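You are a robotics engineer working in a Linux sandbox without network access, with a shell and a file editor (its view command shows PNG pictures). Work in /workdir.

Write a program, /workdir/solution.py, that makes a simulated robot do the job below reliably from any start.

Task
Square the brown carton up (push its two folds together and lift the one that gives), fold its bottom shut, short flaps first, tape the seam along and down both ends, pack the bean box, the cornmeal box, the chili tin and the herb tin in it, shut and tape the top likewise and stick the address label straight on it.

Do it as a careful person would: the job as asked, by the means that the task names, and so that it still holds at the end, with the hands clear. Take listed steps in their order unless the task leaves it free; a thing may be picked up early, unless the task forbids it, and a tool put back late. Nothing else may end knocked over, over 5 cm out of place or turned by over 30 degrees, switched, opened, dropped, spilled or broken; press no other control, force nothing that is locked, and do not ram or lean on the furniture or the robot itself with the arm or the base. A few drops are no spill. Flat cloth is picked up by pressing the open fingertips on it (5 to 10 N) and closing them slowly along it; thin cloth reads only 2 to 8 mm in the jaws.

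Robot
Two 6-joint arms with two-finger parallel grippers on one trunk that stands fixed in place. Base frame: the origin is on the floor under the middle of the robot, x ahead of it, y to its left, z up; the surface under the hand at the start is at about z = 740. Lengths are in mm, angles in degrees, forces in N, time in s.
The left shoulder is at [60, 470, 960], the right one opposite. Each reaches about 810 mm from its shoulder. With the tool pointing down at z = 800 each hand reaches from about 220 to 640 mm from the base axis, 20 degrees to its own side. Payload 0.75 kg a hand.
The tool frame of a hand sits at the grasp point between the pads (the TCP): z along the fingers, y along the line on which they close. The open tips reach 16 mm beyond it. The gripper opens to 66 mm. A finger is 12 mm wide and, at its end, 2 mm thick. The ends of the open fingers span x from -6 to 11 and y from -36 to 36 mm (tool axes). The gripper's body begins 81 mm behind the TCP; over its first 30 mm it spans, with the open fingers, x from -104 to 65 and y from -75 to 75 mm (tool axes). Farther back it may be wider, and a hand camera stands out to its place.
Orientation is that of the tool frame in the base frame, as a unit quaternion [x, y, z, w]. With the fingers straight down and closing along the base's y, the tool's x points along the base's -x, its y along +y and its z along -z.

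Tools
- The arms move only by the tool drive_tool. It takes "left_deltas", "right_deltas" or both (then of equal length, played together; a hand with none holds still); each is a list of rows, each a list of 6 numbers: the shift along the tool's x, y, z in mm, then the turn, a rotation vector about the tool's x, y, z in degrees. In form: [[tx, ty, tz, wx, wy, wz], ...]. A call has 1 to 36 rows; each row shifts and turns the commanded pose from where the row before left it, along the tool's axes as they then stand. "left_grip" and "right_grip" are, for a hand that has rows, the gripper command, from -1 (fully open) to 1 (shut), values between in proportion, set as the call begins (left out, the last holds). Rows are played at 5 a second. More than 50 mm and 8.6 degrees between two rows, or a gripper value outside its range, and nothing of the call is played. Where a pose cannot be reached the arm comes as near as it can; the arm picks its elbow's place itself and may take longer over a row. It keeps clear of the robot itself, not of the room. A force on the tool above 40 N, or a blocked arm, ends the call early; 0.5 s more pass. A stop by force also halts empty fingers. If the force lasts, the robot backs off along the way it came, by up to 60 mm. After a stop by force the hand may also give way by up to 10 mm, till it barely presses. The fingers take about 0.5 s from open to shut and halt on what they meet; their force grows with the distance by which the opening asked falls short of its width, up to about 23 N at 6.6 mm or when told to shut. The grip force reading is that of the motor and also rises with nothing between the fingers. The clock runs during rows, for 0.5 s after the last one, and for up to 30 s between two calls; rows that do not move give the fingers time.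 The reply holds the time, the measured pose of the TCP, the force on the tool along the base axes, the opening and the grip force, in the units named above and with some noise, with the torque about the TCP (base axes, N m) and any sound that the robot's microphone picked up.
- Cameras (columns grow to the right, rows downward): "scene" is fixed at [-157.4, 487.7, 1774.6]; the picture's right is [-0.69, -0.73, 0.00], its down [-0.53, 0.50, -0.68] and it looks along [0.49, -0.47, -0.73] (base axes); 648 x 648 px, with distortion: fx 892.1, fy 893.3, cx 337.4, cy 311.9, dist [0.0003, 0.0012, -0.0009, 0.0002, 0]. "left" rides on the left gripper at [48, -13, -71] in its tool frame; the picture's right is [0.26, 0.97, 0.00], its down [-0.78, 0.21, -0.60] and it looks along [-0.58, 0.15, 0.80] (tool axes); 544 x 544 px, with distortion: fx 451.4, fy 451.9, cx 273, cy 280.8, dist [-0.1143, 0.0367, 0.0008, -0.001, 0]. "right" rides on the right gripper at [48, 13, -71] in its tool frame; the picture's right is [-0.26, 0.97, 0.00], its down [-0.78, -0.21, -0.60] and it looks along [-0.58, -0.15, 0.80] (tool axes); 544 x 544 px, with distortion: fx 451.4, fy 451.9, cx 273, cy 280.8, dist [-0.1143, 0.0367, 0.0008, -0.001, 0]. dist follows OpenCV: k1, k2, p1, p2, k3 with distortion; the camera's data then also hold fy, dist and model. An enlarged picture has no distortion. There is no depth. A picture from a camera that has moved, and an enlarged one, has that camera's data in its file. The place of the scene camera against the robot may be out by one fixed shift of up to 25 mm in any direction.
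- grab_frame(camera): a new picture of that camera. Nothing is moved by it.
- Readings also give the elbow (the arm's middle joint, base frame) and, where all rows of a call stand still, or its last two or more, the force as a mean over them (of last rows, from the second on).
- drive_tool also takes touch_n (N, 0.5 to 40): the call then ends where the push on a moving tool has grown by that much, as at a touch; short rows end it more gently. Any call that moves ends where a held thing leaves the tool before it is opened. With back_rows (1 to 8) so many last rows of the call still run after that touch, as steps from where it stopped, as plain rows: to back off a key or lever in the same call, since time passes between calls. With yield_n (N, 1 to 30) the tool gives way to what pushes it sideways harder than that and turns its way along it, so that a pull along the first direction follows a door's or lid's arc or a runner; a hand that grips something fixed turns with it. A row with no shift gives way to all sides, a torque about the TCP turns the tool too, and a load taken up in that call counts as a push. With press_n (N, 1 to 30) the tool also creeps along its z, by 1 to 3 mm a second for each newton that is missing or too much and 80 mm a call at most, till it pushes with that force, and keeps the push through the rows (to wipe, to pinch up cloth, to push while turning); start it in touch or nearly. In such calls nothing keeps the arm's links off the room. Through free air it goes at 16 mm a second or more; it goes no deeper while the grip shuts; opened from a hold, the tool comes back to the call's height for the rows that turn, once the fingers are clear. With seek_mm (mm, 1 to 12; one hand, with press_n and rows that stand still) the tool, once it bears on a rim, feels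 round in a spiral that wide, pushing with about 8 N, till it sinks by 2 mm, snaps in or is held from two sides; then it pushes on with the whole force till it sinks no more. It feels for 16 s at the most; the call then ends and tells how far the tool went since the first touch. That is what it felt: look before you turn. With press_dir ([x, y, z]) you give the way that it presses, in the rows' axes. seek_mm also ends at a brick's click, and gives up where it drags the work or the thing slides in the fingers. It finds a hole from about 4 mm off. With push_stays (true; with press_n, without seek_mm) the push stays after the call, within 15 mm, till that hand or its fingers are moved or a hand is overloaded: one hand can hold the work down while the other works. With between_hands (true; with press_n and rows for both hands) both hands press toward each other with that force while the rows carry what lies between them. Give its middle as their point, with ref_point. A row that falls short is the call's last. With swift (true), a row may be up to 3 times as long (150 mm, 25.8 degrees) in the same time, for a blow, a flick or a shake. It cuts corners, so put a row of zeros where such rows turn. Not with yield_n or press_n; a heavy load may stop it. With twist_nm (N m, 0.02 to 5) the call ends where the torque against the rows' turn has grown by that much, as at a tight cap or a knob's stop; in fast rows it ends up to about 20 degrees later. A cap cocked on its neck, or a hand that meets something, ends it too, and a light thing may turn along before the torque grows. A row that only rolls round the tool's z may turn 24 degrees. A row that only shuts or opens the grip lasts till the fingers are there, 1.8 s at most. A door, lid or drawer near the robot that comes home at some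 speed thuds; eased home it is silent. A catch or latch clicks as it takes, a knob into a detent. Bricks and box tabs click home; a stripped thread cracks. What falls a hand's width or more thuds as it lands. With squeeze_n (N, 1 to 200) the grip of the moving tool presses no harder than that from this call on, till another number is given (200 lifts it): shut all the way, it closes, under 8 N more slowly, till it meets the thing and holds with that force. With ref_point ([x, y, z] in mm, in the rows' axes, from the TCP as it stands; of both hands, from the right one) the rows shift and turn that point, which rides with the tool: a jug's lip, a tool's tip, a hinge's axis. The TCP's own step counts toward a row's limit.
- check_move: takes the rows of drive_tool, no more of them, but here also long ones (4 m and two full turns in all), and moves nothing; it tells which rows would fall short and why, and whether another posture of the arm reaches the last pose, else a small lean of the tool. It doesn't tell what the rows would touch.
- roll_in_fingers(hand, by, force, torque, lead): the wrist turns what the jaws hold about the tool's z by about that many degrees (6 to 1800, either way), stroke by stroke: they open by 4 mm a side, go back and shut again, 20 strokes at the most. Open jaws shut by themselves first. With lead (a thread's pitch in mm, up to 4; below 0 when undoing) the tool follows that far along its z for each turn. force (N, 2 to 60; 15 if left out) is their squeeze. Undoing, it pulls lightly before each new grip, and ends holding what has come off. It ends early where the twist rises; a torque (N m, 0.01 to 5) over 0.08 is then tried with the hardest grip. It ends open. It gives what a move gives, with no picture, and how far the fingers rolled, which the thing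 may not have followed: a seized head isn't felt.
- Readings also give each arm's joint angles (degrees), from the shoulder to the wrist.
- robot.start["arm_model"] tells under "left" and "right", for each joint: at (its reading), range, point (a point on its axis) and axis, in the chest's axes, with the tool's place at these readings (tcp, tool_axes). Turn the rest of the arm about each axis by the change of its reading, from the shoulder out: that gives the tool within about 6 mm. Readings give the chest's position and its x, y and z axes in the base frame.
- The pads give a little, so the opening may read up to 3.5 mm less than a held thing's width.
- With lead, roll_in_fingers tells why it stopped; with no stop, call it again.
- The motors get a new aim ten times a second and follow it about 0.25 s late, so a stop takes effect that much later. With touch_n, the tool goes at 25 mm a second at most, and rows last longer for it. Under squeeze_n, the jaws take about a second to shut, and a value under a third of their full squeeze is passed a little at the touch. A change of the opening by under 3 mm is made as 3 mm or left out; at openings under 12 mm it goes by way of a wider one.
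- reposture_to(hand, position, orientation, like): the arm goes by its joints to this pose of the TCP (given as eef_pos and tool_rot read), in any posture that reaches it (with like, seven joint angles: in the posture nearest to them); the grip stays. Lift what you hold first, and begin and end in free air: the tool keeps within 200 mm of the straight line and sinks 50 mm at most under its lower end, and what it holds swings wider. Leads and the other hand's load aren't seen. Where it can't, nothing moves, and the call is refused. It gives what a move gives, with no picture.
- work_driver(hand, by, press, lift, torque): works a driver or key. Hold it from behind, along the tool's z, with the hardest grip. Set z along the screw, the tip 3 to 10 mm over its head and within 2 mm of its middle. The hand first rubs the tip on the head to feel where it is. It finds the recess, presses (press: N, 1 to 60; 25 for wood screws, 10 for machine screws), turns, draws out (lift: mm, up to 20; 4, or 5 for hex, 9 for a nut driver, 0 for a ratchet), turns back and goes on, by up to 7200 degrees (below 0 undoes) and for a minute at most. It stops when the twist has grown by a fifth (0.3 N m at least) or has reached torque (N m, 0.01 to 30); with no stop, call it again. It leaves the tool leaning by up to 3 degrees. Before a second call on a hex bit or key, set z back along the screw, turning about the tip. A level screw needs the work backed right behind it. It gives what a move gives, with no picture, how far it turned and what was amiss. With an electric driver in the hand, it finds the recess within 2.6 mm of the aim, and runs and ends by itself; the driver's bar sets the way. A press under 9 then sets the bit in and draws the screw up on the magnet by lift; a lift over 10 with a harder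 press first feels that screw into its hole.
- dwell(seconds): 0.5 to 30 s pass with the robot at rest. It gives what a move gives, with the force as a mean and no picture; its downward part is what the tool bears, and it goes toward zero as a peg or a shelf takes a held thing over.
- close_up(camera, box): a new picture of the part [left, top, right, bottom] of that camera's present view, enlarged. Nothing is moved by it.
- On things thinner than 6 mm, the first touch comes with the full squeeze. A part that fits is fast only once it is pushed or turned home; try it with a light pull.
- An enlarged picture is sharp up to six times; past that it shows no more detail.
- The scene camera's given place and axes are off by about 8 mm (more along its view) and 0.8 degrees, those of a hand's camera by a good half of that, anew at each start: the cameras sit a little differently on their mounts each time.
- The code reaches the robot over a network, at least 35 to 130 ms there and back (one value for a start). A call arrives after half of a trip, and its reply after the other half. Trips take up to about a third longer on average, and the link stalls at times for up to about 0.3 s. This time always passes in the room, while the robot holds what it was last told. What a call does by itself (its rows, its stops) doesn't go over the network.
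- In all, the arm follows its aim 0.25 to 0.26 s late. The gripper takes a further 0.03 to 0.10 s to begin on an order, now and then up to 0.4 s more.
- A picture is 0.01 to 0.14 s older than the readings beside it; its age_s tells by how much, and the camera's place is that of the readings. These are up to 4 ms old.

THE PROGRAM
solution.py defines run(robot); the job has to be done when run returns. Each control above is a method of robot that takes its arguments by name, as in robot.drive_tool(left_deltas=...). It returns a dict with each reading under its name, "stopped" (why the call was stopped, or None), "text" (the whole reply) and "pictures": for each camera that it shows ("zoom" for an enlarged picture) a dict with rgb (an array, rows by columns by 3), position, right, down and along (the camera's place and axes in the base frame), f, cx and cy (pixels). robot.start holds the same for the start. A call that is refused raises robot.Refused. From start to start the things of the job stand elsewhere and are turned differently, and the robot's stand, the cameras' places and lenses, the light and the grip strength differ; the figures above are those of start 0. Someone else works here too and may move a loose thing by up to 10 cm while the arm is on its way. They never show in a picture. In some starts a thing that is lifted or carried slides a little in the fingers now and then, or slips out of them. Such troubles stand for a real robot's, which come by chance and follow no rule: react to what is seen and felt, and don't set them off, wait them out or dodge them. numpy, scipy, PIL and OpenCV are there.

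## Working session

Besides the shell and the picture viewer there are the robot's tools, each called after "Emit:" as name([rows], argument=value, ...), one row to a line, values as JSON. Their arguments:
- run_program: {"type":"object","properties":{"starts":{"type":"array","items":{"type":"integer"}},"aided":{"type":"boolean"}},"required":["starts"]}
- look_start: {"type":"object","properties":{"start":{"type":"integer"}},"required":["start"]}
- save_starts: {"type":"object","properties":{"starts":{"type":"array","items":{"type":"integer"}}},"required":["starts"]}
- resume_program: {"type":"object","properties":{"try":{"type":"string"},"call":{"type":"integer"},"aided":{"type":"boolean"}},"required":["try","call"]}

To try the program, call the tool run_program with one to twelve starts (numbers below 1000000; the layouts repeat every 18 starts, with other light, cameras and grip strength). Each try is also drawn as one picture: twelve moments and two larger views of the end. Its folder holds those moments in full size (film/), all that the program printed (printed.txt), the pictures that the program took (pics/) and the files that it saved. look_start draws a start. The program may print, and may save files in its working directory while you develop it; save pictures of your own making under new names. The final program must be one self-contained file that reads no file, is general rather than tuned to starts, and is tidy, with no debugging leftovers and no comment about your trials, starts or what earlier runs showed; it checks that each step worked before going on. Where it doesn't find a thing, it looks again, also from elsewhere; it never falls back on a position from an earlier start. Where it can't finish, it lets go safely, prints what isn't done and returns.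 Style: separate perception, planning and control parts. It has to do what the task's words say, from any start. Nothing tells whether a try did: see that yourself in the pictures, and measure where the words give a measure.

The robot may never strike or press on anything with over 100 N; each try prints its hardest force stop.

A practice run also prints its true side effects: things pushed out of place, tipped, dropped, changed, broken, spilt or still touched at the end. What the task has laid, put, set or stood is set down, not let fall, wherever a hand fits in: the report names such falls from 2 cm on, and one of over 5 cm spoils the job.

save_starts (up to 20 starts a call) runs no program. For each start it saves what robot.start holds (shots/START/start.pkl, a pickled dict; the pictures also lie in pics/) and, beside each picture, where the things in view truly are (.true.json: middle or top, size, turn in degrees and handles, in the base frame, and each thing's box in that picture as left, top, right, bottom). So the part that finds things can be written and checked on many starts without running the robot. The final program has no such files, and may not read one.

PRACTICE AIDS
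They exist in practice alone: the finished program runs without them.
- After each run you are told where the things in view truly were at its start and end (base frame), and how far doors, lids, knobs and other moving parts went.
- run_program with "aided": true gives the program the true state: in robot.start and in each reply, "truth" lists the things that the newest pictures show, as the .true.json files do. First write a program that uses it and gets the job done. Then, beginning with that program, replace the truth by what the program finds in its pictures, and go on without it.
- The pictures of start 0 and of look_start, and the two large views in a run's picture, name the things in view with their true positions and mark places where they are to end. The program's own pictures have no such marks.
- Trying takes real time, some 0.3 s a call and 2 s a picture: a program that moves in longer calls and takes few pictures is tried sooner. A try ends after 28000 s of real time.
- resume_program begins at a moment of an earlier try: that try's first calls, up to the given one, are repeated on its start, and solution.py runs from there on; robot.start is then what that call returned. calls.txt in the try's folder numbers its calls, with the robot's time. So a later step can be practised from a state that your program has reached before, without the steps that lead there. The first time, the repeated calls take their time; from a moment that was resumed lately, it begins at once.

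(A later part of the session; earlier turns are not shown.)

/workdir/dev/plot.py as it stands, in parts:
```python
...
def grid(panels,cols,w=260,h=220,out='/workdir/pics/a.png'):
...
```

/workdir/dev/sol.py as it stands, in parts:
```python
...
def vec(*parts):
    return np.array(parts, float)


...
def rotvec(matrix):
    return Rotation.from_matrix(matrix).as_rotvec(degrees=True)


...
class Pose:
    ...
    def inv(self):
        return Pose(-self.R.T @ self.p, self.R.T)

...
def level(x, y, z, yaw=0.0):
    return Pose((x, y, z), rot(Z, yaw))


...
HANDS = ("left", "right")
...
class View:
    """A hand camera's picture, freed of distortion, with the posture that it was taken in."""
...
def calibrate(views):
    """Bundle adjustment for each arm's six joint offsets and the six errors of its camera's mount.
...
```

Emit:
run_program(starts=[11,5,9,12,13,7], aided=true)

```text
start 11: the program ran to its end; ended at 117 s after 61 calls; force stops 0; side effects: none; picture: runs/072_start11/film.png
truly, at the start (base frame, mm): brown carton middle [372.0, -107.0, 742.0], turned -90.0 degrees; bean box middle [430.0, 91.0, 760.0], turned -176.0 degrees; brown carton inside top [327.0, -107.0, 818.0], turned -90.0 degrees; cornmeal box middle [554.0, 62.0, 760.0], turned -156.0 degrees; chili tin middle [297.0, 93.0, 760.0], turned 0.0 degrees; herb tin middle [383.0, 175.0, 760.0], turned -113.0 degrees; address label middle [502.0, 193.0, 815.0], turned -90.0 degrees; label feeder middle [528.0, 193.0, 777.0], turned -90.0 degrees; brown carton left bottom flap middle [287.0, -72.0, 748.0], turned to 0.0 degrees (shut 90.0, open 0.0); brown carton left wall middle [372.0, -72.0, 748.0], turned to 2.0 degrees (shut 90.0, open 0.0); brown carton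 front bottom flap middle [283.0, -107.0, 742.0], turned to 0.0 degrees (shut 90.0, open 0.0); brown carton back wall middle [372.0, -257.0, 751.0], turned to 178.0 degrees (shut 90.0, open 0.0); brown carton back bottom flap middle [283.0, -257.0, 751.0], turned to 0.0 degrees (shut 90.0, open 0.0); brown carton left top flap middle [457.0, -72.0, 748.0], turned to 0.0 degrees (shut 90.0, open 0.0); brown carton front top flap middle [461.0, -107.0, 742.0], turned to 0.0 degrees (shut 90.0, open 0.0); wooden tray middle [347.0, 440.0, 752.0], turned -90.0 degrees
truly, at the end (base frame, mm): brown carton middle [372.0, -107.0, 742.0], turned -90.0 degrees; bean box middle [430.0, 91.0, 760.0], turned -176.0 degrees; brown carton inside top [327.0, -107.0, 818.0], turned -90.0 degrees; cornmeal box middle [554.0, 62.0, 760.0], turned -156.0 degrees; chili tin middle [297.0, 93.0, 760.0], turned 0.0 degrees; herb tin middle [383.0, 175.0, 760.0], turned -113.0 degrees; address label middle [502.0, 193.0, 815.0], turned -90.0 degrees; red tape gun middle [391.0, -495.0, 769.0], turned 5.0 degrees; wooden tray middle [347.0, 440.0, 752.0], turned -90.0 degrees; brown carton back wall middle [372.0, -257.0, 751.0], turned to 178.0 degrees (shut 90.0, open 0.0); brown carton back top flap middle [461.0, -257.0, 751.0], turned to 0.0 degrees (shut 90.0, open 0.0); brown carton back bottom flap middle [283.0, -257.0, 751.0], turned to 0.0 degrees (shut 90.0, open 0.0); label feeder middle [528.0, 193.0, 777.0], turned -90.0 degrees
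truly, parts that move: brown carton left bottom flap turns from 90 (shut) to 0 (open) degrees: 0 at the start, 0 to 0 on the way, 0 at the end; brown carton left wall turns from 90 (shut) to 0 (open) degrees: 2 at the start, 2 to 2 on the way, 2 at the end; brown carton front bottom flap turns from 90 (shut) to 0 (open) degrees: 0 at the start, 0 to 0 on the way, 0 at the end; brown carton back wall turns from 90 (shut) to 0 (open) degrees: 178 at the start, 178 to 178 on the way, 178 at the end; brown carton back bottom flap turns from 90 (shut) to 0 (open) degrees: 0 at the start, 0 to 0 on the way, 0 at the end; brown carton left top flap turns from 90 (shut) to 0 (open) degrees: 0 at the start, 0 to 0 on the way, 0 at the end; brown carton front top flap turns from 90 (shut) to 0 (open) degrees: 0 at the start, 0 to 0 on the way, 0 at the end; brown carton back top flap turns from 90 (shut) to 0 (open) degrees: 0 at the start, 0 to 0 on the way, 0 at the end

start 5: the program ran to its end; ended at 118 s after 61 calls; force stops 0; side effects: none; picture: runs/072_start5/film.png
truly, at the start (base frame, mm): brown carton middle [422.0, -258.0, 742.0], turned -90.0 degrees; bean box middle [341.0, -88.0, 760.0], turned 34.0 degrees; brown carton inside top [377.0, -258.0, 818.0], turned -90.0 degrees; cornmeal box middle [589.0, -109.0, 760.0], turned -98.0 degrees; chili tin middle [325.0, 66.0, 760.0], turned -14.0 degrees; herb tin middle [412.0, 49.0, 760.0], turned -84.0 degrees; address label middle [552.0, 43.0, 815.0], turned -90.0 degrees; brown carton left bottom flap middle [337.0, -222.0, 748.0], turned to 0.0 degrees (shut 90.0, open 0.0); brown carton front bottom flap middle [333.0, -258.0, 742.0], turned to 0.0 degrees (shut 90.0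, open 0.0); brown carton left wall middle [422.0, -222.0, 748.0], turned to 2.0 degrees (shut 90.0, open 0.0); brown carton back bottom flap middle [333.0, -407.0, 751.0], turned to 0.0 degrees (shut 90.0, open 0.0); brown carton back wall middle [422.0, -407.0, 751.0], turned to 178.0 degrees (shut 90.0, open 0.0); brown carton left top flap middle [507.0, -222.0, 748.0], turned to 0.0 degrees (shut 90.0, open 0.0); brown carton front top flap middle [511.0, -258.0, 742.0], turned to 0.0 degrees (shut 90.0, open 0.0); label feeder middle [578.0, 42.0, 777.0], turned -90.0 degrees; brown carton back top flap middle [511.0, -407.0, 751.0], turned to 0.0 degrees (shut 90.0, open 0.0)
truly, at the end (base frame, mm): brown carton middle [422.0, -258.0, 742.0], turned -90.0 degrees; bean box middle [341.0, -88.0, 760.0], turned 34.0 degrees; brown carton inside top [377.0, -258.0, 818.0], turned -90.0 degrees; cornmeal box middle [589.0, -109.0, 760.0], turned -98.0 degrees; chili tin middle [325.0, 66.0, 760.0], turned -14.0 degrees; herb tin middle [412.0, 49.0, 760.0], turned -84.0 degrees; address label middle [552.0, 43.0, 815.0], turned -90.0 degrees; red tape gun middle [441.0, -645.0, 769.0], turned 5.0 degrees; brown carton back bottom flap middle [333.0, -407.0, 751.0], turned to 0.0 degrees (shut 90.0, open 0.0); brown carton back wall middle [422.0, -407.0, 751.0], turned to 178.0 degrees (shut 90.0, open 0.0); brown carton back top flap middle [511.0, -407.0, 751.0], turned to 0.0 degrees (shut 90.0, open 0.0); wooden tray middle [397.0, 290.0, 752.0], turned -90.0 degrees; brown carton front bottom flap middle [333.0, -258.0, 742.0], turned to 0.0 degrees (shut 90.0, open 0.0); brown carton left bottom flap middle [337.0, -222.0, 748.0], turned to 0.0 degrees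 (shut 90.0, open 0.0); brown carton left wall middle [422.0, -222.0, 748.0], turned to 2.0 degrees (shut 90.0, open 0.0); brown carton front top flap middle [511.0, -258.0, 742.0], turned to 0.0 degrees (shut 90.0, open 0.0)
truly, parts that move: brown carton left bottom flap turns from 90 (shut) to 0 (open) degrees: 0 at the start, 0 to 0 on the way, 0 at the end; brown carton front bottom flap turns from 90 (shut) to 0 (open) degrees: 0 at the start, 0 to 0 on the way, 0 at the end; brown carton left wall turns from 90 (shut) to 0 (open) degrees: 2 at the start, 2 to 2 on the way, 2 at the end; brown carton back bottom flap turns from 90 (shut) to 0 (open) degrees: 0 at the start, 0 to 0 on the way, 0 at the end; brown carton back wall turns from 90 (shut) to 0 (open) degrees: 178 at the start, 178 to 178 on the way, 178 at the end; brown carton left top flap turns from 90 (shut) to 0 (open) degrees: 0 at the start, 0 to 0 on the way, 0 at the end; brown carton front top flap turns from 90 (shut) to 0 (open) degrees: 0 at the start, 0 to 0 on the way, 0 at the end; brown carton back top flap turns from 90 (shut) to 0 (open) degrees: 0 at the start, 0 to 0 on the way, 0 at the end

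start 9: the program ran to its end; ended at 121 s after 61 calls; force stops 0; side effects: none; picture: runs/072_start9/film.png
truly, at the start (base frame, mm): brown carton middle [389.0, -235.0, 742.0], turned -118.0 degrees; bean box middle [282.0, -37.0, 760.0], turned -14.0 degrees; brown carton inside top [350.0, -214.0, 818.0], turned -118.0 degrees; cornmeal box middle [427.0, -15.0, 760.0], turned 56.0 degrees; chili tin middle [262.0, 57.0, 760.0], turned 108.0 degrees; herb tin middle [442.0, 104.0, 760.0], turned -178.0 degrees; address label middle [570.0, 36.0, 815.0], turned -102.0 degrees; brown carton left bottom flap middle [331.0, -164.0, 748.0], turned to 0.0 degrees (shut 90.0, open 0.0); brown carton front bottom flap middle [311.0, -193.0, 742.0], turned to 0.0 degrees (shut 90.0, open 0.0); brown carton left wall middle [406.0, -204.0, 748.0], turned to 2.0 degrees (shut 90.0, open 0.0); brown carton back bottom flap middle [240.0, -325.0, 751.0], turned to 0.0 degrees (shut 90.0, open 0.0); brown carton back wall middle [318.0, -367.0, 751.0], turned to 178.0 degrees (shut 90.0, open 0.0); brown carton right bottom flap middle [227.0, -358.0, 744.0], turned to -0.0 degrees (shut 90.0, open 0.0); brown carton left top flap middle [481.0, -244.0, 748.0], turned to 0.0 degrees (shut 90.0, open 0.0); brown carton front top flap middle [468.0, -277.0, 742.0], turned to 0.0 degrees (shut 90.0, open 0.0); brown carton right wall middle [302.0, -398.0, 744.0], turned to 2.0 degrees (shut 90.0, open 0.0)
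truly, at the end (base frame, mm): brown carton middle [389.0, -235.0, 742.0], turned -118.0 degrees; bean box middle [282.0, -37.0, 760.0], turned -14.0 degrees; brown carton inside top [350.0, -214.0, 818.0], turned -118.0 degrees; cornmeal box middle [427.0, -15.0, 760.0], turned 56.0 degrees; address label middle [570.0, 36.0, 815.0], turned -102.0 degrees; red tape gun middle [408.0, -583.0, 769.0], turned -4.0 degrees; brown carton right top flap middle [376.0, -438.0, 744.0], turned to -0.0 degrees (shut 90.0, open 0.0); brown carton back top flap middle [396.0, -409.0, 751.0], turned to 0.0 degrees (shut 90.0, open 0.0); brown carton right wall middle [302.0, -398.0, 744.0], turned to 2.0 degrees (shut 90.0, open 0.0); brown carton back wall middle [318.0, -367.0, 751.0], turned to 178.0 degrees (shut 90.0, open 0.0); wooden tray middle [347.0, 340.0, 752.0], turned -90.0 degrees; brown carton right bottom flap middle [227.0, -358.0, 744.0], turned to -0.0 degrees (shut 90.0, open 0.0); brown carton back bottom flap middle [240.0, -325.0, 751.0], turned to 0.0 degrees (shut 90.0, open 0.0); brown carton front top flap middle [468.0, -277.0, 742.0], turned to 0.0 degrees (shut 90.0, open 0.0); brown carton left top flap middle [481.0, -244.0, 748.0], turned to 0.0 degrees (shut 90.0, open 0.0); lunch tin middle [270.0, 820.0, 760.0], turned -90.0 degrees
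truly, parts that move: brown carton left bottom flap turns from 90 (shut) to 0 (open) degrees: 0 at the start, 0 to 0 on the way, 0 at the end; brown carton front bottom flap turns from 90 (shut) to 0 (open) degrees: 0 at the start, 0 to 0 on the way, 0 at the end; brown carton left wall turns from 90 (shut) to 0 (open) degrees: 2 at the start, 2 to 2 on the way, 2 at the end; brown carton back bottom flap turns from 90 (shut) to 0 (open) degrees: 0 at the start, 0 to 0 on the way, 0 at the end; brown carton back wall turns from 90 (shut) to 0 (open) degrees: 178 at the start, 178 to 178 on the way, 178 at the end; brown carton right bottom flap turns from 90 (shut) to 0 (open) degrees: -0 at the start, -0 to -0 on the way, -0 at the end; brown carton left top flap turns from 90 (shut) to 0 (open) degrees: 0 at the start, 0 to 0 on the way, 0 at the end; brown carton front top flap turns from 90 (shut) to 0 (open) degrees: 0 at the start, 0 to 0 on the way, 0 at the end

start 12: the program ran to its end; ended at 115 s after 61 calls; force stops 0; side effects: none; picture: runs/072_start12/film.png
truly, at the start (base frame, mm): bean box middle [263.0, 51.0, 760.0], turned -32.0 degrees; brown carton inside top [413.0, -200.0, 818.0], turned -129.0 degrees; cornmeal box middle [425.0, 3.0, 760.0], turned 179.0 degrees; chili tin middle [257.0, -51.0, 760.0], turned 94.0 degrees; herb tin middle [534.0, -2.0, 760.0], turned 95.0 degrees; address label middle [407.0, 122.0, 815.0], turned -74.0 degrees; label feeder middle [432.0, 129.0, 777.0], turned -74.0 degrees; brown carton back bottom flap middle [285.0, -289.0, 751.0], turned to 0.0 degrees (shut 90.0, open 0.0); brown carton back wall middle [354.0, -345.0, 751.0], turned to 178.0 degrees (shut 90.0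, open 0.0); brown carton front bottom flap middle [378.0, -172.0, 742.0], turned to 0.0 degrees (shut 90.0, open 0.0); brown carton right bottom flap middle [266.0, -319.0, 744.0], turned to -0.0 degrees (shut 90.0, open 0.0); brown carton right wall middle [332.0, -372.0, 744.0], turned to 2.0 degrees (shut 90.0, open 0.0); brown carton left bottom flap middle [403.0, -147.0, 748.0], turned to 0.0 degrees (shut 90.0, open 0.0); brown carton left wall middle [470.0, -200.0, 748.0], turned to 2.0 degrees (shut 90.0, open 0.0); brown carton back top flap middle [424.0, -400.0, 751.0], turned to 0.0 degrees (shut 90.0, open 0.0); brown carton right top flap middle [399.0, -425.0, 744.0], turned to -0.0 degrees (shut 90.0, open 0.0)
truly, at the end (base frame, mm): brown carton middle [448.0, -228.0, 742.0], turned -129.0 degrees; bean box middle [263.0, 51.0, 760.0], turned -32.0 degrees; brown carton inside top [413.0, -200.0, 818.0], turned -129.0 degrees; cornmeal box middle [425.0, 3.0, 760.0], turned 179.0 degrees; chili tin middle [257.0, -51.0, 760.0], turned 94.0 degrees; herb tin middle [534.0, -2.0, 760.0], turned 95.0 degrees; address label middle [407.0, 122.0, 815.0], turned -74.0 degrees; red tape gun middle [432.0, -525.0, 769.0], turned -2.0 degrees; brown carton right top flap middle [399.0, -425.0, 744.0], turned to -0.0 degrees (shut 90.0, open 0.0); brown carton back top flap middle [424.0, -400.0, 751.0], turned to 0.0 degrees (shut 90.0, open 0.0); wooden tray middle [347.0, 390.0, 752.0], turned -90.0 degrees; brown carton right wall middle [332.0, -372.0, 744.0], turned to 2.0 degrees (shut 90.0, open 0.0); brown carton back wall middle [354.0, -345.0, 751.0], turned to 178.0 degrees (shut 90.0, open 0.0); brown carton right bottom flap middle [266.0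, -319.0, 744.0], turned to -0.0 degrees (shut 90.0, open 0.0); brown carton back bottom flap middle [285.0, -289.0, 751.0], turned to 0.0 degrees (shut 90.0, open 0.0); brown carton front top flap middle [517.0, -283.0, 742.0], turned to 0.0 degrees (shut 90.0, open 0.0)
truly, parts that move: brown carton back bottom flap turns from 90 (shut) to 0 (open) degrees: 0 at the start, 0 to 0 on the way, 0 at the end; brown carton back wall turns from 90 (shut) to 0 (open) degrees: 178 at the start, 178 to 178 on the way, 178 at the end; brown carton front bottom flap turns from 90 (shut) to 0 (open) degrees: 0 at the start, 0 to 0 on the way, 0 at the end; brown carton right bottom flap turns from 90 (shut) to 0 (open) degrees: -0 at the start, -0 to -0 on the way, -0 at the end; brown carton right wall turns from 90 (shut) to 0 (open) degrees: 2 at the start, 2 to 2 on the way, 2 at the end; brown carton left bottom flap turns from 90 (shut) to 0 (open) degrees: 0 at the start, 0 to 0 on the way, 0 at the end; brown carton left wall turns from 90 (shut) to 0 (open) degrees: 2 at the start, 2 to 2 on the way, 2 at the end; brown carton back top flap turns from 90 (shut) to 0 (open) degrees: 0 at the start, 0 to 0 on the way, 0 at the end

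start 13: the program ran to its end; ended at 118 s after 61 calls; force stops 0; side effects: none; picture: runs/072_start13/film.png
truly, at the start (base frame, mm): brown carton middle [372.0, -58.0, 742.0], turned -90.0 degrees; bean box middle [282.0, 128.0, 760.0], turned 0.0 degrees; brown carton inside top [327.0, -58.0, 818.0], turned -90.0 degrees; cornmeal box middle [417.0, 128.0, 760.0], turned 0.0 degrees; chili tin middle [257.0, 213.0, 760.0], turned -90.0 degrees; herb tin middle [383.0, 266.0, 760.0], turned -19.0 degrees; address label middle [502.0, 243.0, 815.0], turned -90.0 degrees; brown carton left wall middle [372.0, -22.0, 748.0], turned to 2.0 degrees (shut 90.0, open 0.0); brown carton left bottom flap middle [287.0, -22.0, 748.0], turned to 0.0 degrees (shut 90.0, open 0.0); brown carton front bottom flap middle [283.0, -58.0, 742.0], turned to 0.0 degrees (shut 90.0, open 0.0); brown carton back wall middle [372.0, -207.0, 751.0], turned to 178.0 degrees (shut 90.0, open 0.0); brown carton left top flap middle [457.0, -22.0, 748.0], turned to 0.0 degrees (shut 90.0, open 0.0); brown carton back bottom flap middle [283.0, -207.0, 751.0], turned to 0.0 degrees (shut 90.0, open 0.0); brown carton front top flap middle [461.0, -58.0, 742.0], turned to 0.0 degrees (shut 90.0, open 0.0); brown carton back top flap middle [461.0, -207.0, 751.0], turned to 0.0 degrees (shut 90.0, open 0.0); brown carton right wall middle [372.0, -243.0, 744.0], turned to 2.0 degrees (shut 90.0, open 0.0)
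truly, at the end (base frame, mm): bean box middle [282.0, 128.0, 760.0], turned 0.0 degrees; cornmeal box middle [417.0, 128.0, 760.0], turned 0.0 degrees; chili tin middle [257.0, 213.0, 760.0], turned -90.0 degrees; herb tin middle [383.0, 266.0, 760.0], turned -19.0 degrees; address label middle [502.0, 243.0, 815.0], turned -90.0 degrees; red tape gun middle [391.0, -445.0, 769.0], turned 5.0 degrees; wooden tray middle [347.0, 490.0, 752.0], turned -90.0 degrees; brown carton right wall middle [372.0, -243.0, 744.0], turned to 2.0 degrees (shut 90.0, open 0.0); brown carton right top flap middle [457.0, -243.0, 744.0], turned to -0.0 degrees (shut 90.0, open 0.0); brown carton right bottom flap middle [287.0, -243.0, 744.0], turned to -0.0 degrees (shut 90.0, open 0.0); label feeder middle [528.0, 242.0, 777.0], turned -90.0 degrees; brown carton back wall middle [372.0, -207.0, 751.0], turned to 178.0 degrees (shut 90.0, open 0.0); brown carton back top flap middle [461.0, -207.0, 751.0], turned to 0.0 degrees (shut 90.0, open 0.0); brown carton back bottom flap middle [283.0, -207.0, 751.0], turned to 0.0 degrees (shut 90.0, open 0.0)
truly, parts that move: brown carton left wall turns from 90 (shut) to 0 (open) degrees: 2 at the start, 2 to 2 on the way, 2 at the end; brown carton left bottom flap turns from 90 (shut) to 0 (open) degrees: 0 at the start, 0 to 0 on the way, 0 at the end; brown carton front bottom flap turns from 90 (shut) to 0 (open) degrees: 0 at the start, 0 to 0 on the way, 0 at the end; brown carton back wall turns from 90 (shut) to 0 (open) degrees: 178 at the start, 178 to 178 on the way, 178 at the end; brown carton left top flap turns from 90 (shut) to 0 (open) degrees: 0 at the start, 0 to 0 on the way, 0 at the end; brown carton back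 bottom flap turns from 90 (shut) to 0 (open) degrees: 0 at the start, 0 to 0 on the way, 0 at the end; brown carton front top flap turns from 90 (shut) to 0 (open) degrees: 0 at the start, 0 to 0 on the way, 0 at the end; brown carton back top flap turns from 90 (shut) to 0 (open) degrees: 0 at the start, 0 to 0 on the way, 0 at the end

start 7: the program ran to its end; ended at 121 s after 61 calls; force stops 0; side effects: none; picture: runs/072_start7/film.png
truly, at the start (base frame, mm): brown carton middle [436.0, -179.0, 742.0], turned -114.0 degrees; bean box middle [323.0, -5.0, 760.0], turned 1.0 degrees; brown carton inside top [395.0, -161.0, 818.0], turned -114.0 degrees; cornmeal box middle [574.0, 22.0, 760.0], turned -19.0 degrees; chili tin middle [454.0, 194.0, 760.0], turned -90.0 degrees; herb tin middle [465.0, 45.0, 760.0], turned 145.0 degrees; address label middle [552.0, 143.0, 815.0], turned -90.0 degrees; brown carton left bottom flap middle [373.0, -112.0, 748.0], turned to 0.0 degrees (shut 90.0, open 0.0); brown carton front bottom flap middle [355.0, -142.0, 742.0], turned to 0.0 degrees (shut 90.0, open 0.0); brown carton left wall middle [450.0, -147.0, 748.0], turned to 2.0 degrees (shut 90.0, open 0.0); brown carton back bottom flap middle [293.0, -279.0, 751.0], turned to 0.0 degrees (shut 90.0, open 0.0); brown carton back wall middle [374.0, -316.0, 751.0], turned to 178.0 degrees (shut 90.0, open 0.0); brown carton right bottom flap middle [282.0, -312.0, 744.0], turned to -0.0 degrees (shut 90.0, open 0.0); brown carton left top flap middle [528.0, -182.0, 748.0], turned to 0.0 degrees (shut 90.0, open 0.0); brown carton front top flap middle [517.0, -216.0, 742.0], turned to 0.0 degrees (shut 90.0, open 0.0); brown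 carton right wall middle [359.0, -348.0, 744.0], turned to 2.0 degrees (shut 90.0, open 0.0)
truly, at the end (base frame, mm): brown carton middle [436.0, -179.0, 742.0], turned -114.0 degrees; bean box middle [323.0, -5.0, 760.0], turned 1.0 degrees; brown carton inside top [395.0, -161.0, 818.0], turned -114.0 degrees; cornmeal box middle [574.0, 22.0, 760.0], turned -19.0 degrees; chili tin middle [454.0, 194.0, 760.0], turned -90.0 degrees; herb tin middle [465.0, 45.0, 760.0], turned 145.0 degrees; red tape gun middle [435.0, -553.0, 769.0], turned 15.0 degrees; brown carton right top flap middle [436.0, -383.0, 744.0], turned to -0.0 degrees (shut 90.0, open 0.0); brown carton right wall middle [359.0, -348.0, 744.0], turned to 2.0 degrees (shut 90.0, open 0.0); brown carton back top flap middle [455.0, -352.0, 751.0], turned to 0.0 degrees (shut 90.0, open 0.0); brown carton back wall middle [374.0, -316.0, 751.0], turned to 178.0 degrees (shut 90.0, open 0.0); brown carton right bottom flap middle [282.0, -312.0, 744.0], turned to -0.0 degrees (shut 90.0, open 0.0); brown carton back bottom flap middle [293.0, -279.0, 751.0], turned to 0.0 degrees (shut 90.0, open 0.0); lunch tin middle [320.0, 870.0, 760.0], turned -90.0 degrees; brown carton front top flap middle [517.0, -216.0, 742.0], turned to 0.0 degrees (shut 90.0, open 0.0)
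truly, parts that move: brown carton left bottom flap turns from 90 (shut) to 0 (open) degrees: 0 at the start, 0 to 0 on the way, 0 at the end; brown carton front bottom flap turns from 90 (shut) to 0 (open) degrees: 0 at the start, 0 to 0 on the way, 0 at the end; brown carton left wall turns from 90 (shut) to 0 (open) degrees: 2 at the start, 2 to 2 on the way, 2 at the end; brown carton back bottom flap turns from 90 (shut) to 0 (open) degrees: 0 at the start, 0 to 0 on the way, 0 at the end; brown carton back wall turns from 90 (shut) to 0 (open) degrees: 178 at the start, 178 to 178 on the way, 178 at the end; brown carton right bottom flap turns from 90 (shut) to 0 (open) degrees: -0 at the start, -0 to -0 on the way, -0 at the end; brown carton left top flap turns from 90 (shut) to 0 (open) degrees: 0 at the start, 0 to 0 on the way, 0 at the end; brown carton front top flap turns from 90 (shut) to 0 (open) degrees: 0 at the start, 0 to 0 on the way, 0 at the end
```

```bash
cd /workdir && R=072_start12 ./last 7 270 && ls runs/072_start12 | head -8
```

```text
/workdir/runs/072_start12
left [[ 33.  16.  75.  14. 110.  20.]
 [ 28.  42.  31.  26. 106.  81.]
 [ 46.  40.  36.  25. 109.  69.]
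 [ 42.  41.  37.  25.  86.  86.]]
right [[ 56.  35.  45. -24. 110. -85.]
 [ 18.  21.  68.   8. 115.   5.]
 [ -6.  16.  75.  -3. 114. -22.]]
114.8
calls.txt
exp_used.txt
film
film.png
log.txt
pics
printed.txt
replies.pkl
```

View /workdir/pics/a.jpg

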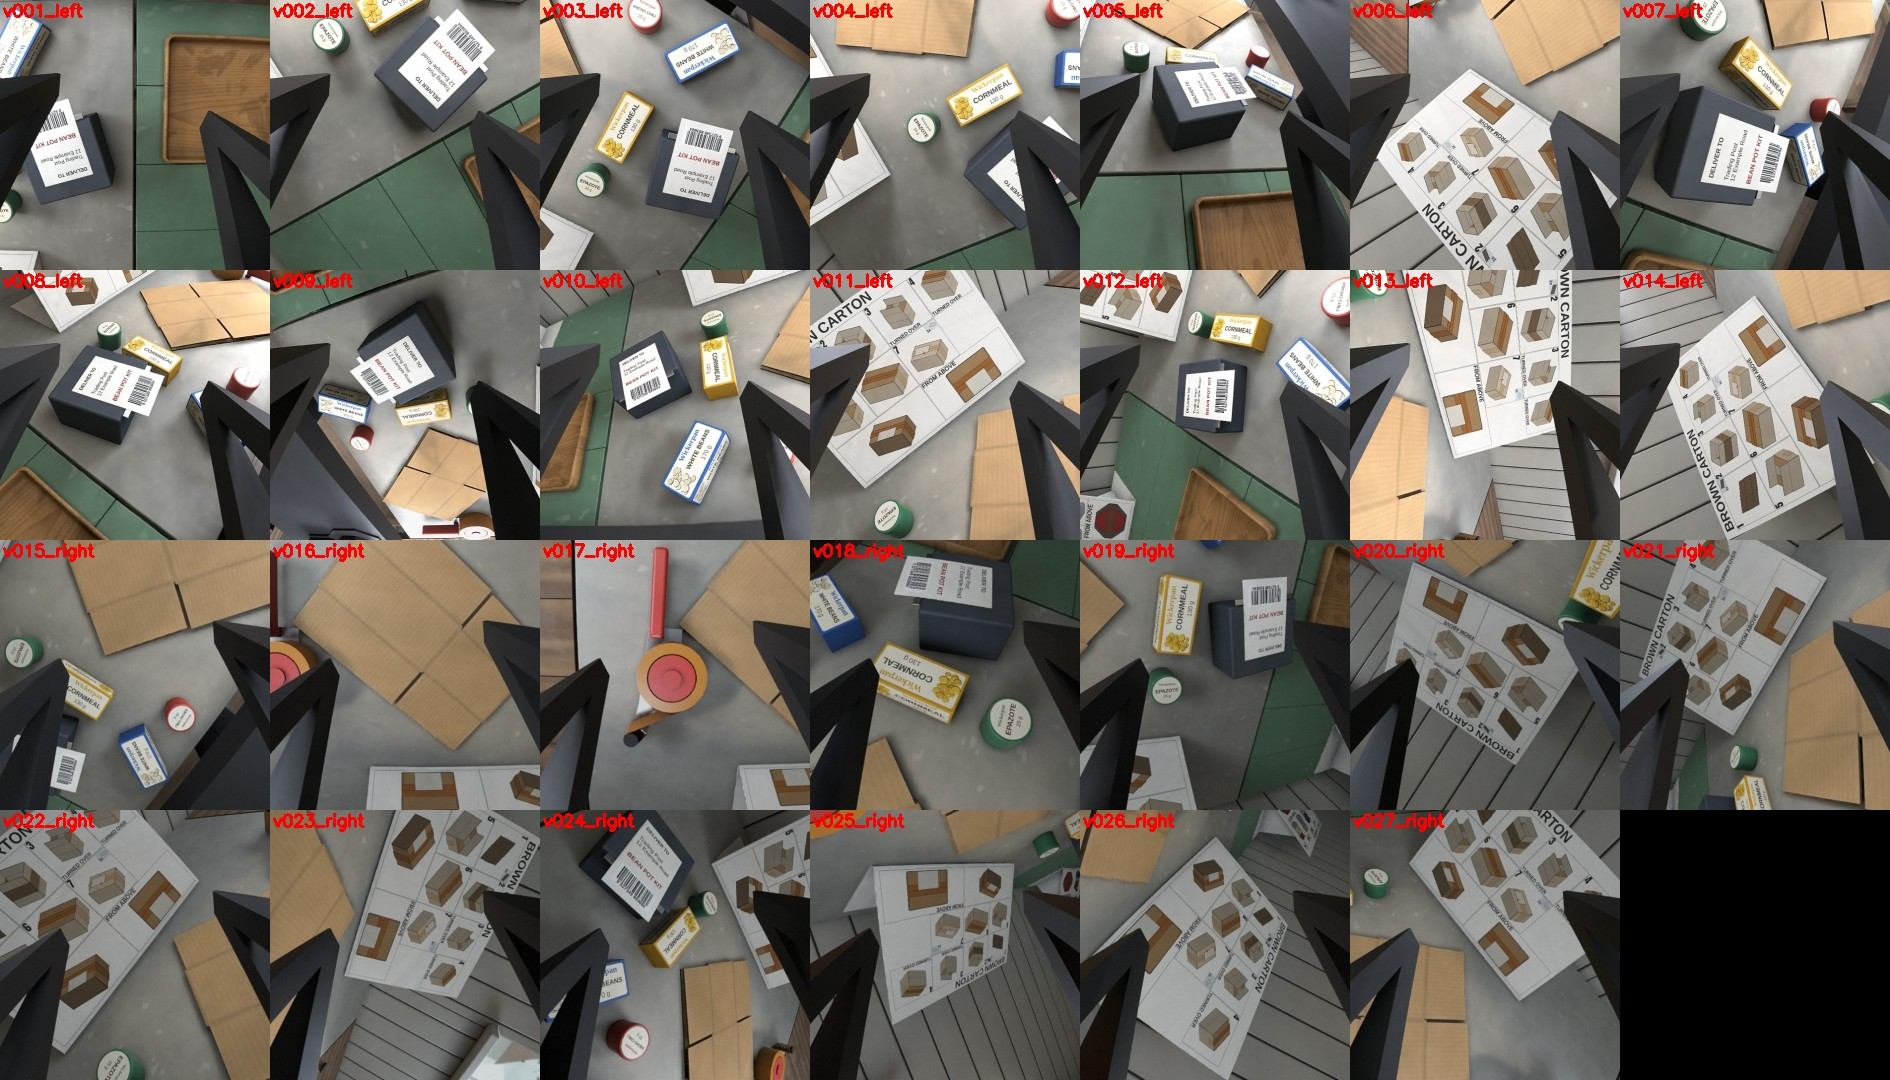

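```bash
cd /workdir && cat > dev/data.py <<'E'
"""load saved views of a run"""
from sol import *
import pickle,glob
np.set_printoptions(precision=2,suppress=True,linewidth=200)
def load(run,pat='v*.pkl'):
    V=[]
    for f in sorted(glob.glob(f'/workdir/runs/{run}/{pat}')):
        d=pickle.load(open(f,'rb')); h=d['cam']; r=d['r']
        v=View(d['pic'],h,np.delete(vec(*r[h+'_joint angles']),2),r[h+'_opening']); v.truth={t['name']:t for t in d['truth'] or []}; v.cal=d['cal']; v.name=f.split('/')[-1][:-4]; v.r=r; V.append(v)
    return V
def truth(V):
    T={}
    for v in V: T.update(v.truth)
    return T
E
cat > dev/t_cal.py <<'E'
from data import *
import sys,time
for s in sys.argv[1:]:
    V=load(f'072_start{s}'); t=time.time(); cal,pts,cnt=calibrate(V); print(s,round(time.time()-t,1),'s',len(pts),cnt)
    for h in HANDS: print('  ',h,cal[h][0],cal[h][1].p,rotvec(cal[h][1].R))
    T=truth(V)
    def top(n,dx,dy,z):
        t=T[n]; L=level(*t['centre'],t['yaw']).inv()@pts; k=(abs(L[:,0])<dx)&(abs(L[:,1])<dy)&(abs(pts[k0:=slice(None),2]-z)<8); return f"{n[:5]} {k.sum()} {np.median(pts[k,2])-z:.1f}"
    print('  ',top('address label',36,55,815),top('bean box',50,24,780),top('cornmeal box',50,24,780),top('chili tin',20,20,780),top('herb tin',20,20,780))
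    pickle.dump((cal,pts,cnt),open(f'/tmp/cal{s}.pkl','wb'))
E
./py dev/t_cal.py 11 5 9 12 13 7
```

```text
11 5.0 s 1396 [283 355 349 250 155 407 239 177 285 135 441 164 427 459  24  23   0 156 146 418 410 339 359 148 202 286 365]
   left [-0.42 -0.64  0.25  1.07 -0.05 -0.35] [ 3.62  0.11 -8.95] [-0.33  0.27  0.18]
   right [ 0.57  0.02 -0.68 -1.77  0.6  -1.81] [-0.4   0.38 -1.07] [-0.39 -0.14 -0.24]
   addre 190 4.6 bean  174 3.3 cornm 106 4.2 chili 23 2.4 herb  48 3.2
5 3.7 s 934 [ 67  93 157 147  21 364  80  78  38 162 410  98 344 373  52  11   0  32  61 292 298 295 310  71 165 186 198]
   left [ 0.74  0.19  0.06 -1.86  0.2  -6.02] [ 2.58  1.17 -0.64] [ 0.01 -0.49  0.11]
   right [-0.03  0.08 -0.18 -0.38  1.47 -3.3 ] [-2.11 -2.66  4.  ] [0.11 0.26 0.01]
   addre 121 0.3 bean  13 0.2 cornm 54 -0.2 chili 10 -0.5 herb  38 -0.3
9 4.4 s 913 [ 74 132 246 258  75 234 176  82 127 124 284 117 243 183  55  40  44 101 179 196 265 169 180 110 170 147 247]
   left [-1.08 -0.38  0.56  3.02 -0.64  3.46] [-4.59  5.9  -4.98] [-0.02  0.19 -0.11]
   right [-1.38 -0.44  0.28  4.05 -0.5  -6.63] [-1.94 -4.24  1.03] [ 0.41  0.37 -0.21]
   addre 120 1.6 bean  48 1.2 cornm 126 1.1 chili 19 1.6 herb  54 1.5
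12 4.0 s 971 [ 88 110 216 116  43 252 141  92 108 123 249 109 260 282  99  18   0 182 201 324 313 275 249 137 163 231 290]
   left [ 0.35  0.14 -0.58 -0.69  0.18  0.7 ] [-0.15  1.62  0.06] [0.09 0.47 0.31]
   right [-0.28 -0.02 -0.01  0.82 -0.58 -2.5 ] [-1.28 -2.06  2.56] [0.01 0.35 0.02]
   addre 128 2.5 bean  49 1.5 cornm 127 1.6 chili 1 1.5 herb  38 1.9
13 4.5 s 787 [120 167 159  54  85 240 108 140 116 126 184 154 208 264  43   0   0  84  96 239 163 151 200 124  97 162 198]
   left [ 2.17  0.72 -0.61 -4.96 -0.5   4.26] [ 1.54  2.71 -2.68] [-0.42  0.1  -0.28]
   right [-1.18  0.04  0.17  2.35  1.54  1.57] [ 0.22 -0.15  6.38] [0.01 0.15 0.24]
   addre 65 -1.0 bean  85 -0.1 cornm 90 -0.8 chili 9 0.3 herb  14 -0.6
7 4.0 s 1296 [128 183 339 300  55 384 104 104 172 138 435 155 320 330  98  45   8 149 226 338 400 446 285 166 332 352 337]
   left [-1.01 -0.6   0.44  2.64 -0.92 -0.12] [-1.75  1.35 -1.72] [-0.22  0.33  0.25]
   right [-0.13 -0.12 -0.26  0.3  -0.12  2.07] [  1.62   1.76 -12.9 ] [-0.13  0.33  0.39]
   addre 132 3.8 bean  146 2.3 cornm 126 2.9 chili 36 3.3 herb  51 3.1
```

```bash
cd /workdir && cat > /tmp/a.py <<'E'
from data import *
T=[]
for s in (11,5,9,12,13,7):
    V=load(f'072_start{s}')
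    for n in (2,15,16):
        v=V[n]; im=v.rgb.copy(); c,_=cv2.findContours(1-v.open,0,1); cv2.drawContours(im,c,-1,(255,0,255),1); T.append(cv2.resize(im,(320,320),interpolation=cv2.INTER_AREA))
cv2.imwrite('pics/a.jpg',np.vstack([np.hstack(T[i::3]) for i in range(3)])[:,:,::-1],[1,92])
E
./py /tmp/a.py
```

```text
(no output)
```

View /workdir/pics/a.jpg

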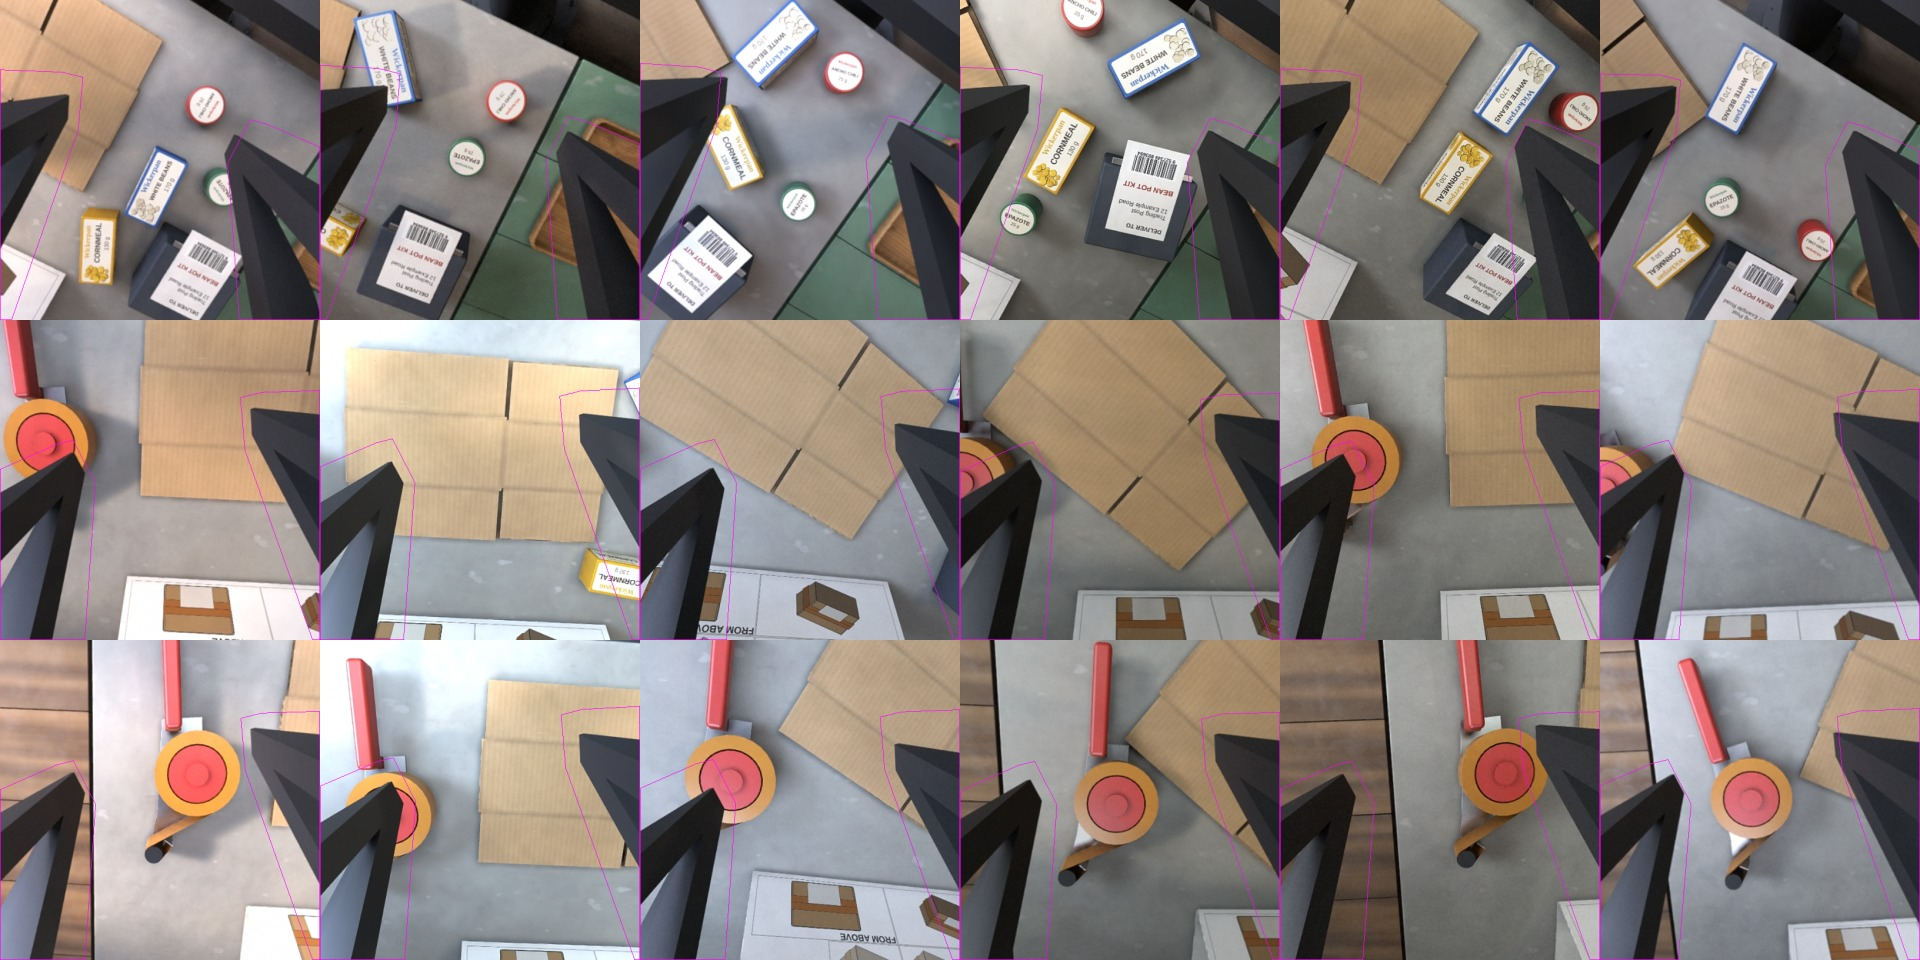

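```bash
cd /workdir && cat > /tmp/a.py <<'E'
from data import *
import matplotlib; matplotlib.use('Agg'); import matplotlib.pyplot as plt
fig,ax=plt.subplots(3,4,figsize=(19,12)); ax=ax.ravel(); k=0
rng=np.random.default_rng(0)
for s in (11,5,9,12,13,7):
    V=load(f'072_start{s}'); cal,pts,cnt=pickle.load(open(f'/tmp/cal{s}.pkl','rb')); T=truth(V)
    for h in HANDS:
        U=[]
        for v in V:
            if v.hand!=h: continue
            L=np.log(cv2.GaussianBlur(v.rgb,(0,0),.8).astype(float)+8); uv=np.stack([L[...,0]-L[...,2],L[...,1]-(L[...,0]+L[...,2])/2],-1)
            m=(v.open>0)&(v.rgb.max(2)>45); i=rng.choice(m.sum(),4000); U.append(np.c_[uv[m][i],v.rgb[m][i]])
        U=np.vstack(U); ax[k].scatter(U[:,0],U[:,1],c=U[:,2:]/255,s=2); ax[k].set_xlim(-1.5,2); ax[k].set_ylim(-.8,.9); ax[k].grid(); ax[k].set_title(f'{s} {h} {np.median(U[:,:2],0).round(2)}'); k+=1
plt.tight_layout(); plt.savefig('pics/a.jpg',dpi=85)
E
./py /tmp/a.py
```

```text
Traceback (most recent call last):
  File "/tmp/a.py", line 2, in <module>
    import matplotlib; matplotlib.use('Agg'); import matplotlib.pyplot as plt
    ^^^^^^^^^^^^^^^^^
ModuleNotFoundError: No module named 'matplotlib'
```

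View /workdir/pics/a.jpg

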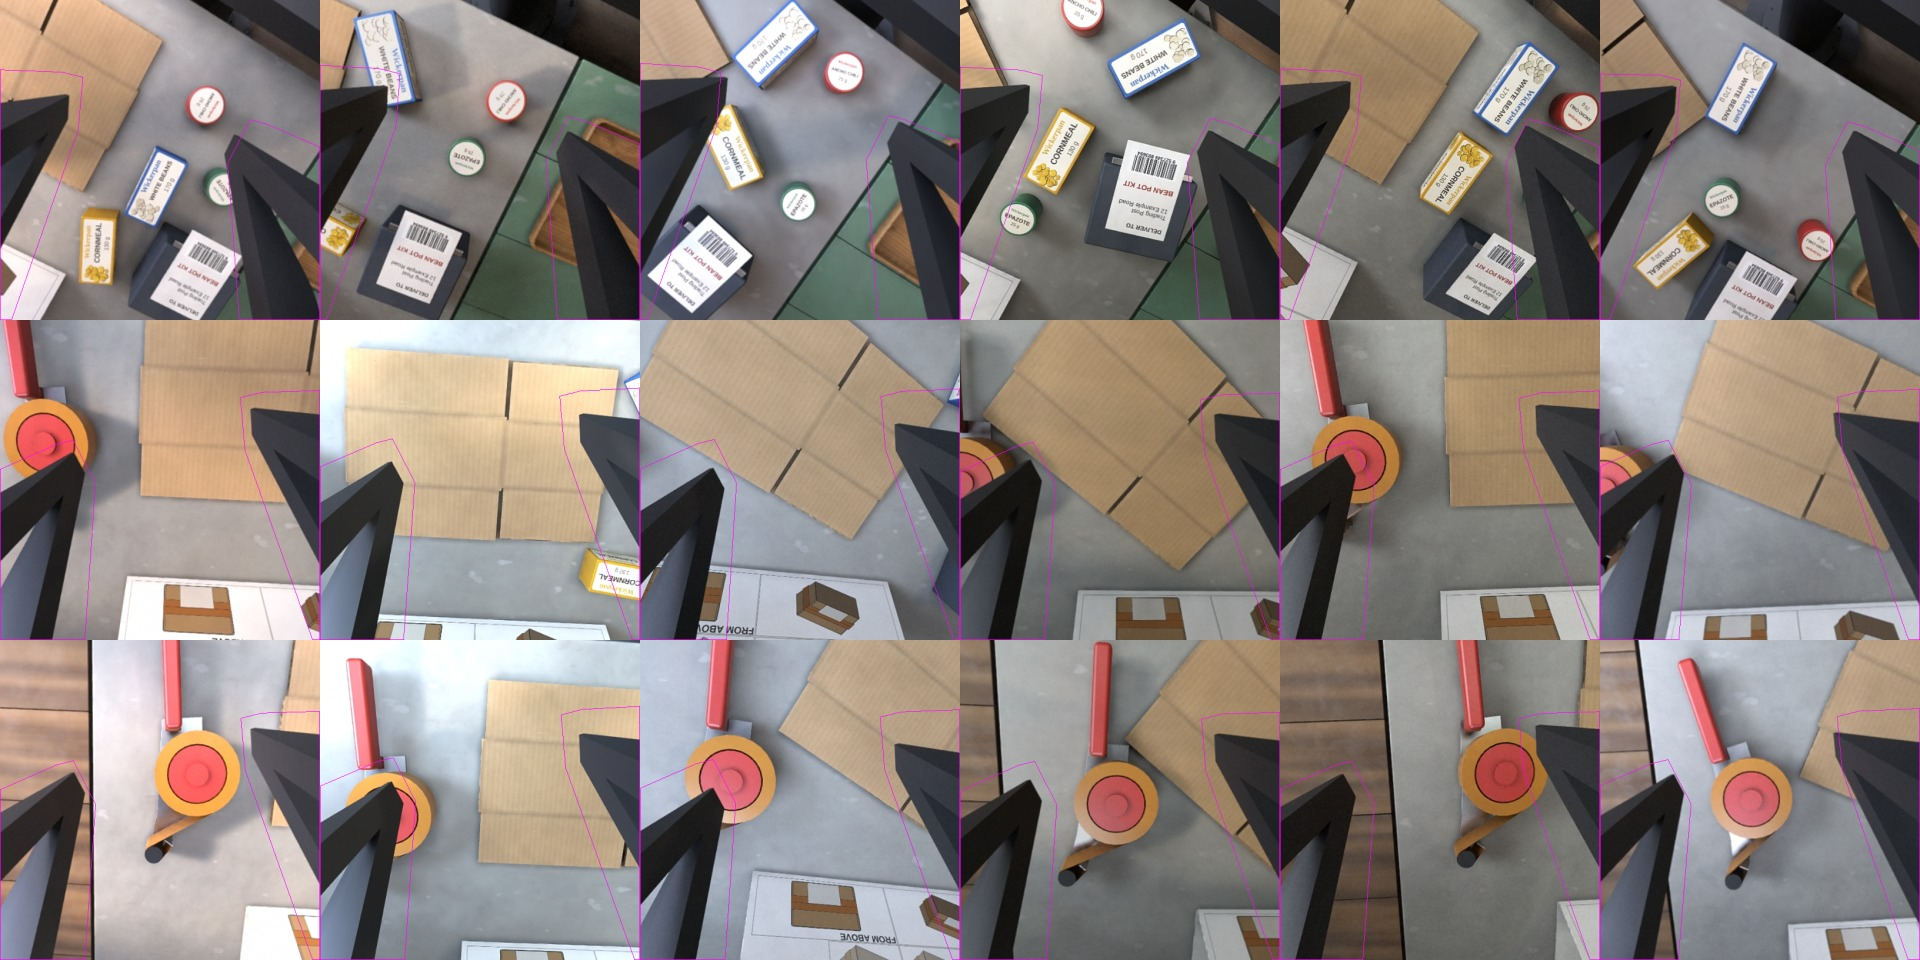

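```bash
cd /workdir && cat > /tmp/a.py <<'E'
from data import *
rng=np.random.default_rng(0); I=[]
for s in (11,5,9,12,13,7):
    V=load(f'072_start{s}'); T=truth(V)
    for h in HANDS:
        U=[]
        for v in V:
            if v.hand!=h: continue
            L=np.log(cv2.GaussianBlur(v.rgb,(0,0),.8).astype(float)+8); uv=np.stack([L[...,0]-L[...,2],L[...,1]-(L[...,0]+L[...,2])/2],-1)
            m=(v.open>0)&(v.rgb.max(2)>45); i=rng.choice(m.sum(),14000); U.append(np.c_[uv[m][i],v.rgb[m][i]])
        U=np.vstack(U); im=np.full((270,480,3),255,np.uint8); k=140
        for g in np.arange(-1.5,2,.5): cv2.line(im,(int((g+1.5)*k),0),(int((g+1.5)*k),270),(0,0,0) if g==0 else (210,210,210)); cv2.line(im,(0,int(135-g*k)),(480,int(135-g*k)),(0,0,0) if g==0 else (210,210,210))
        x=np.clip((U[:,0]+1.5)*k,0,479).astype(int); y=np.clip(135-U[:,1]*k,0,269).astype(int); im[y,x]=U[:,2:]
        cv2.putText(im,f'{s} {h} {np.median(U[:,:2],0).round(2)}',(4,16),0,.5,(255,0,0)); I.append(im)
cv2.imwrite('pics/a.jpg',np.vstack([np.hstack(I[i:i+4]) for i in (0,4,8)])[:,:,::-1],[1,95])
E
./py /tmp/a.py
```

```text
(no output)
```

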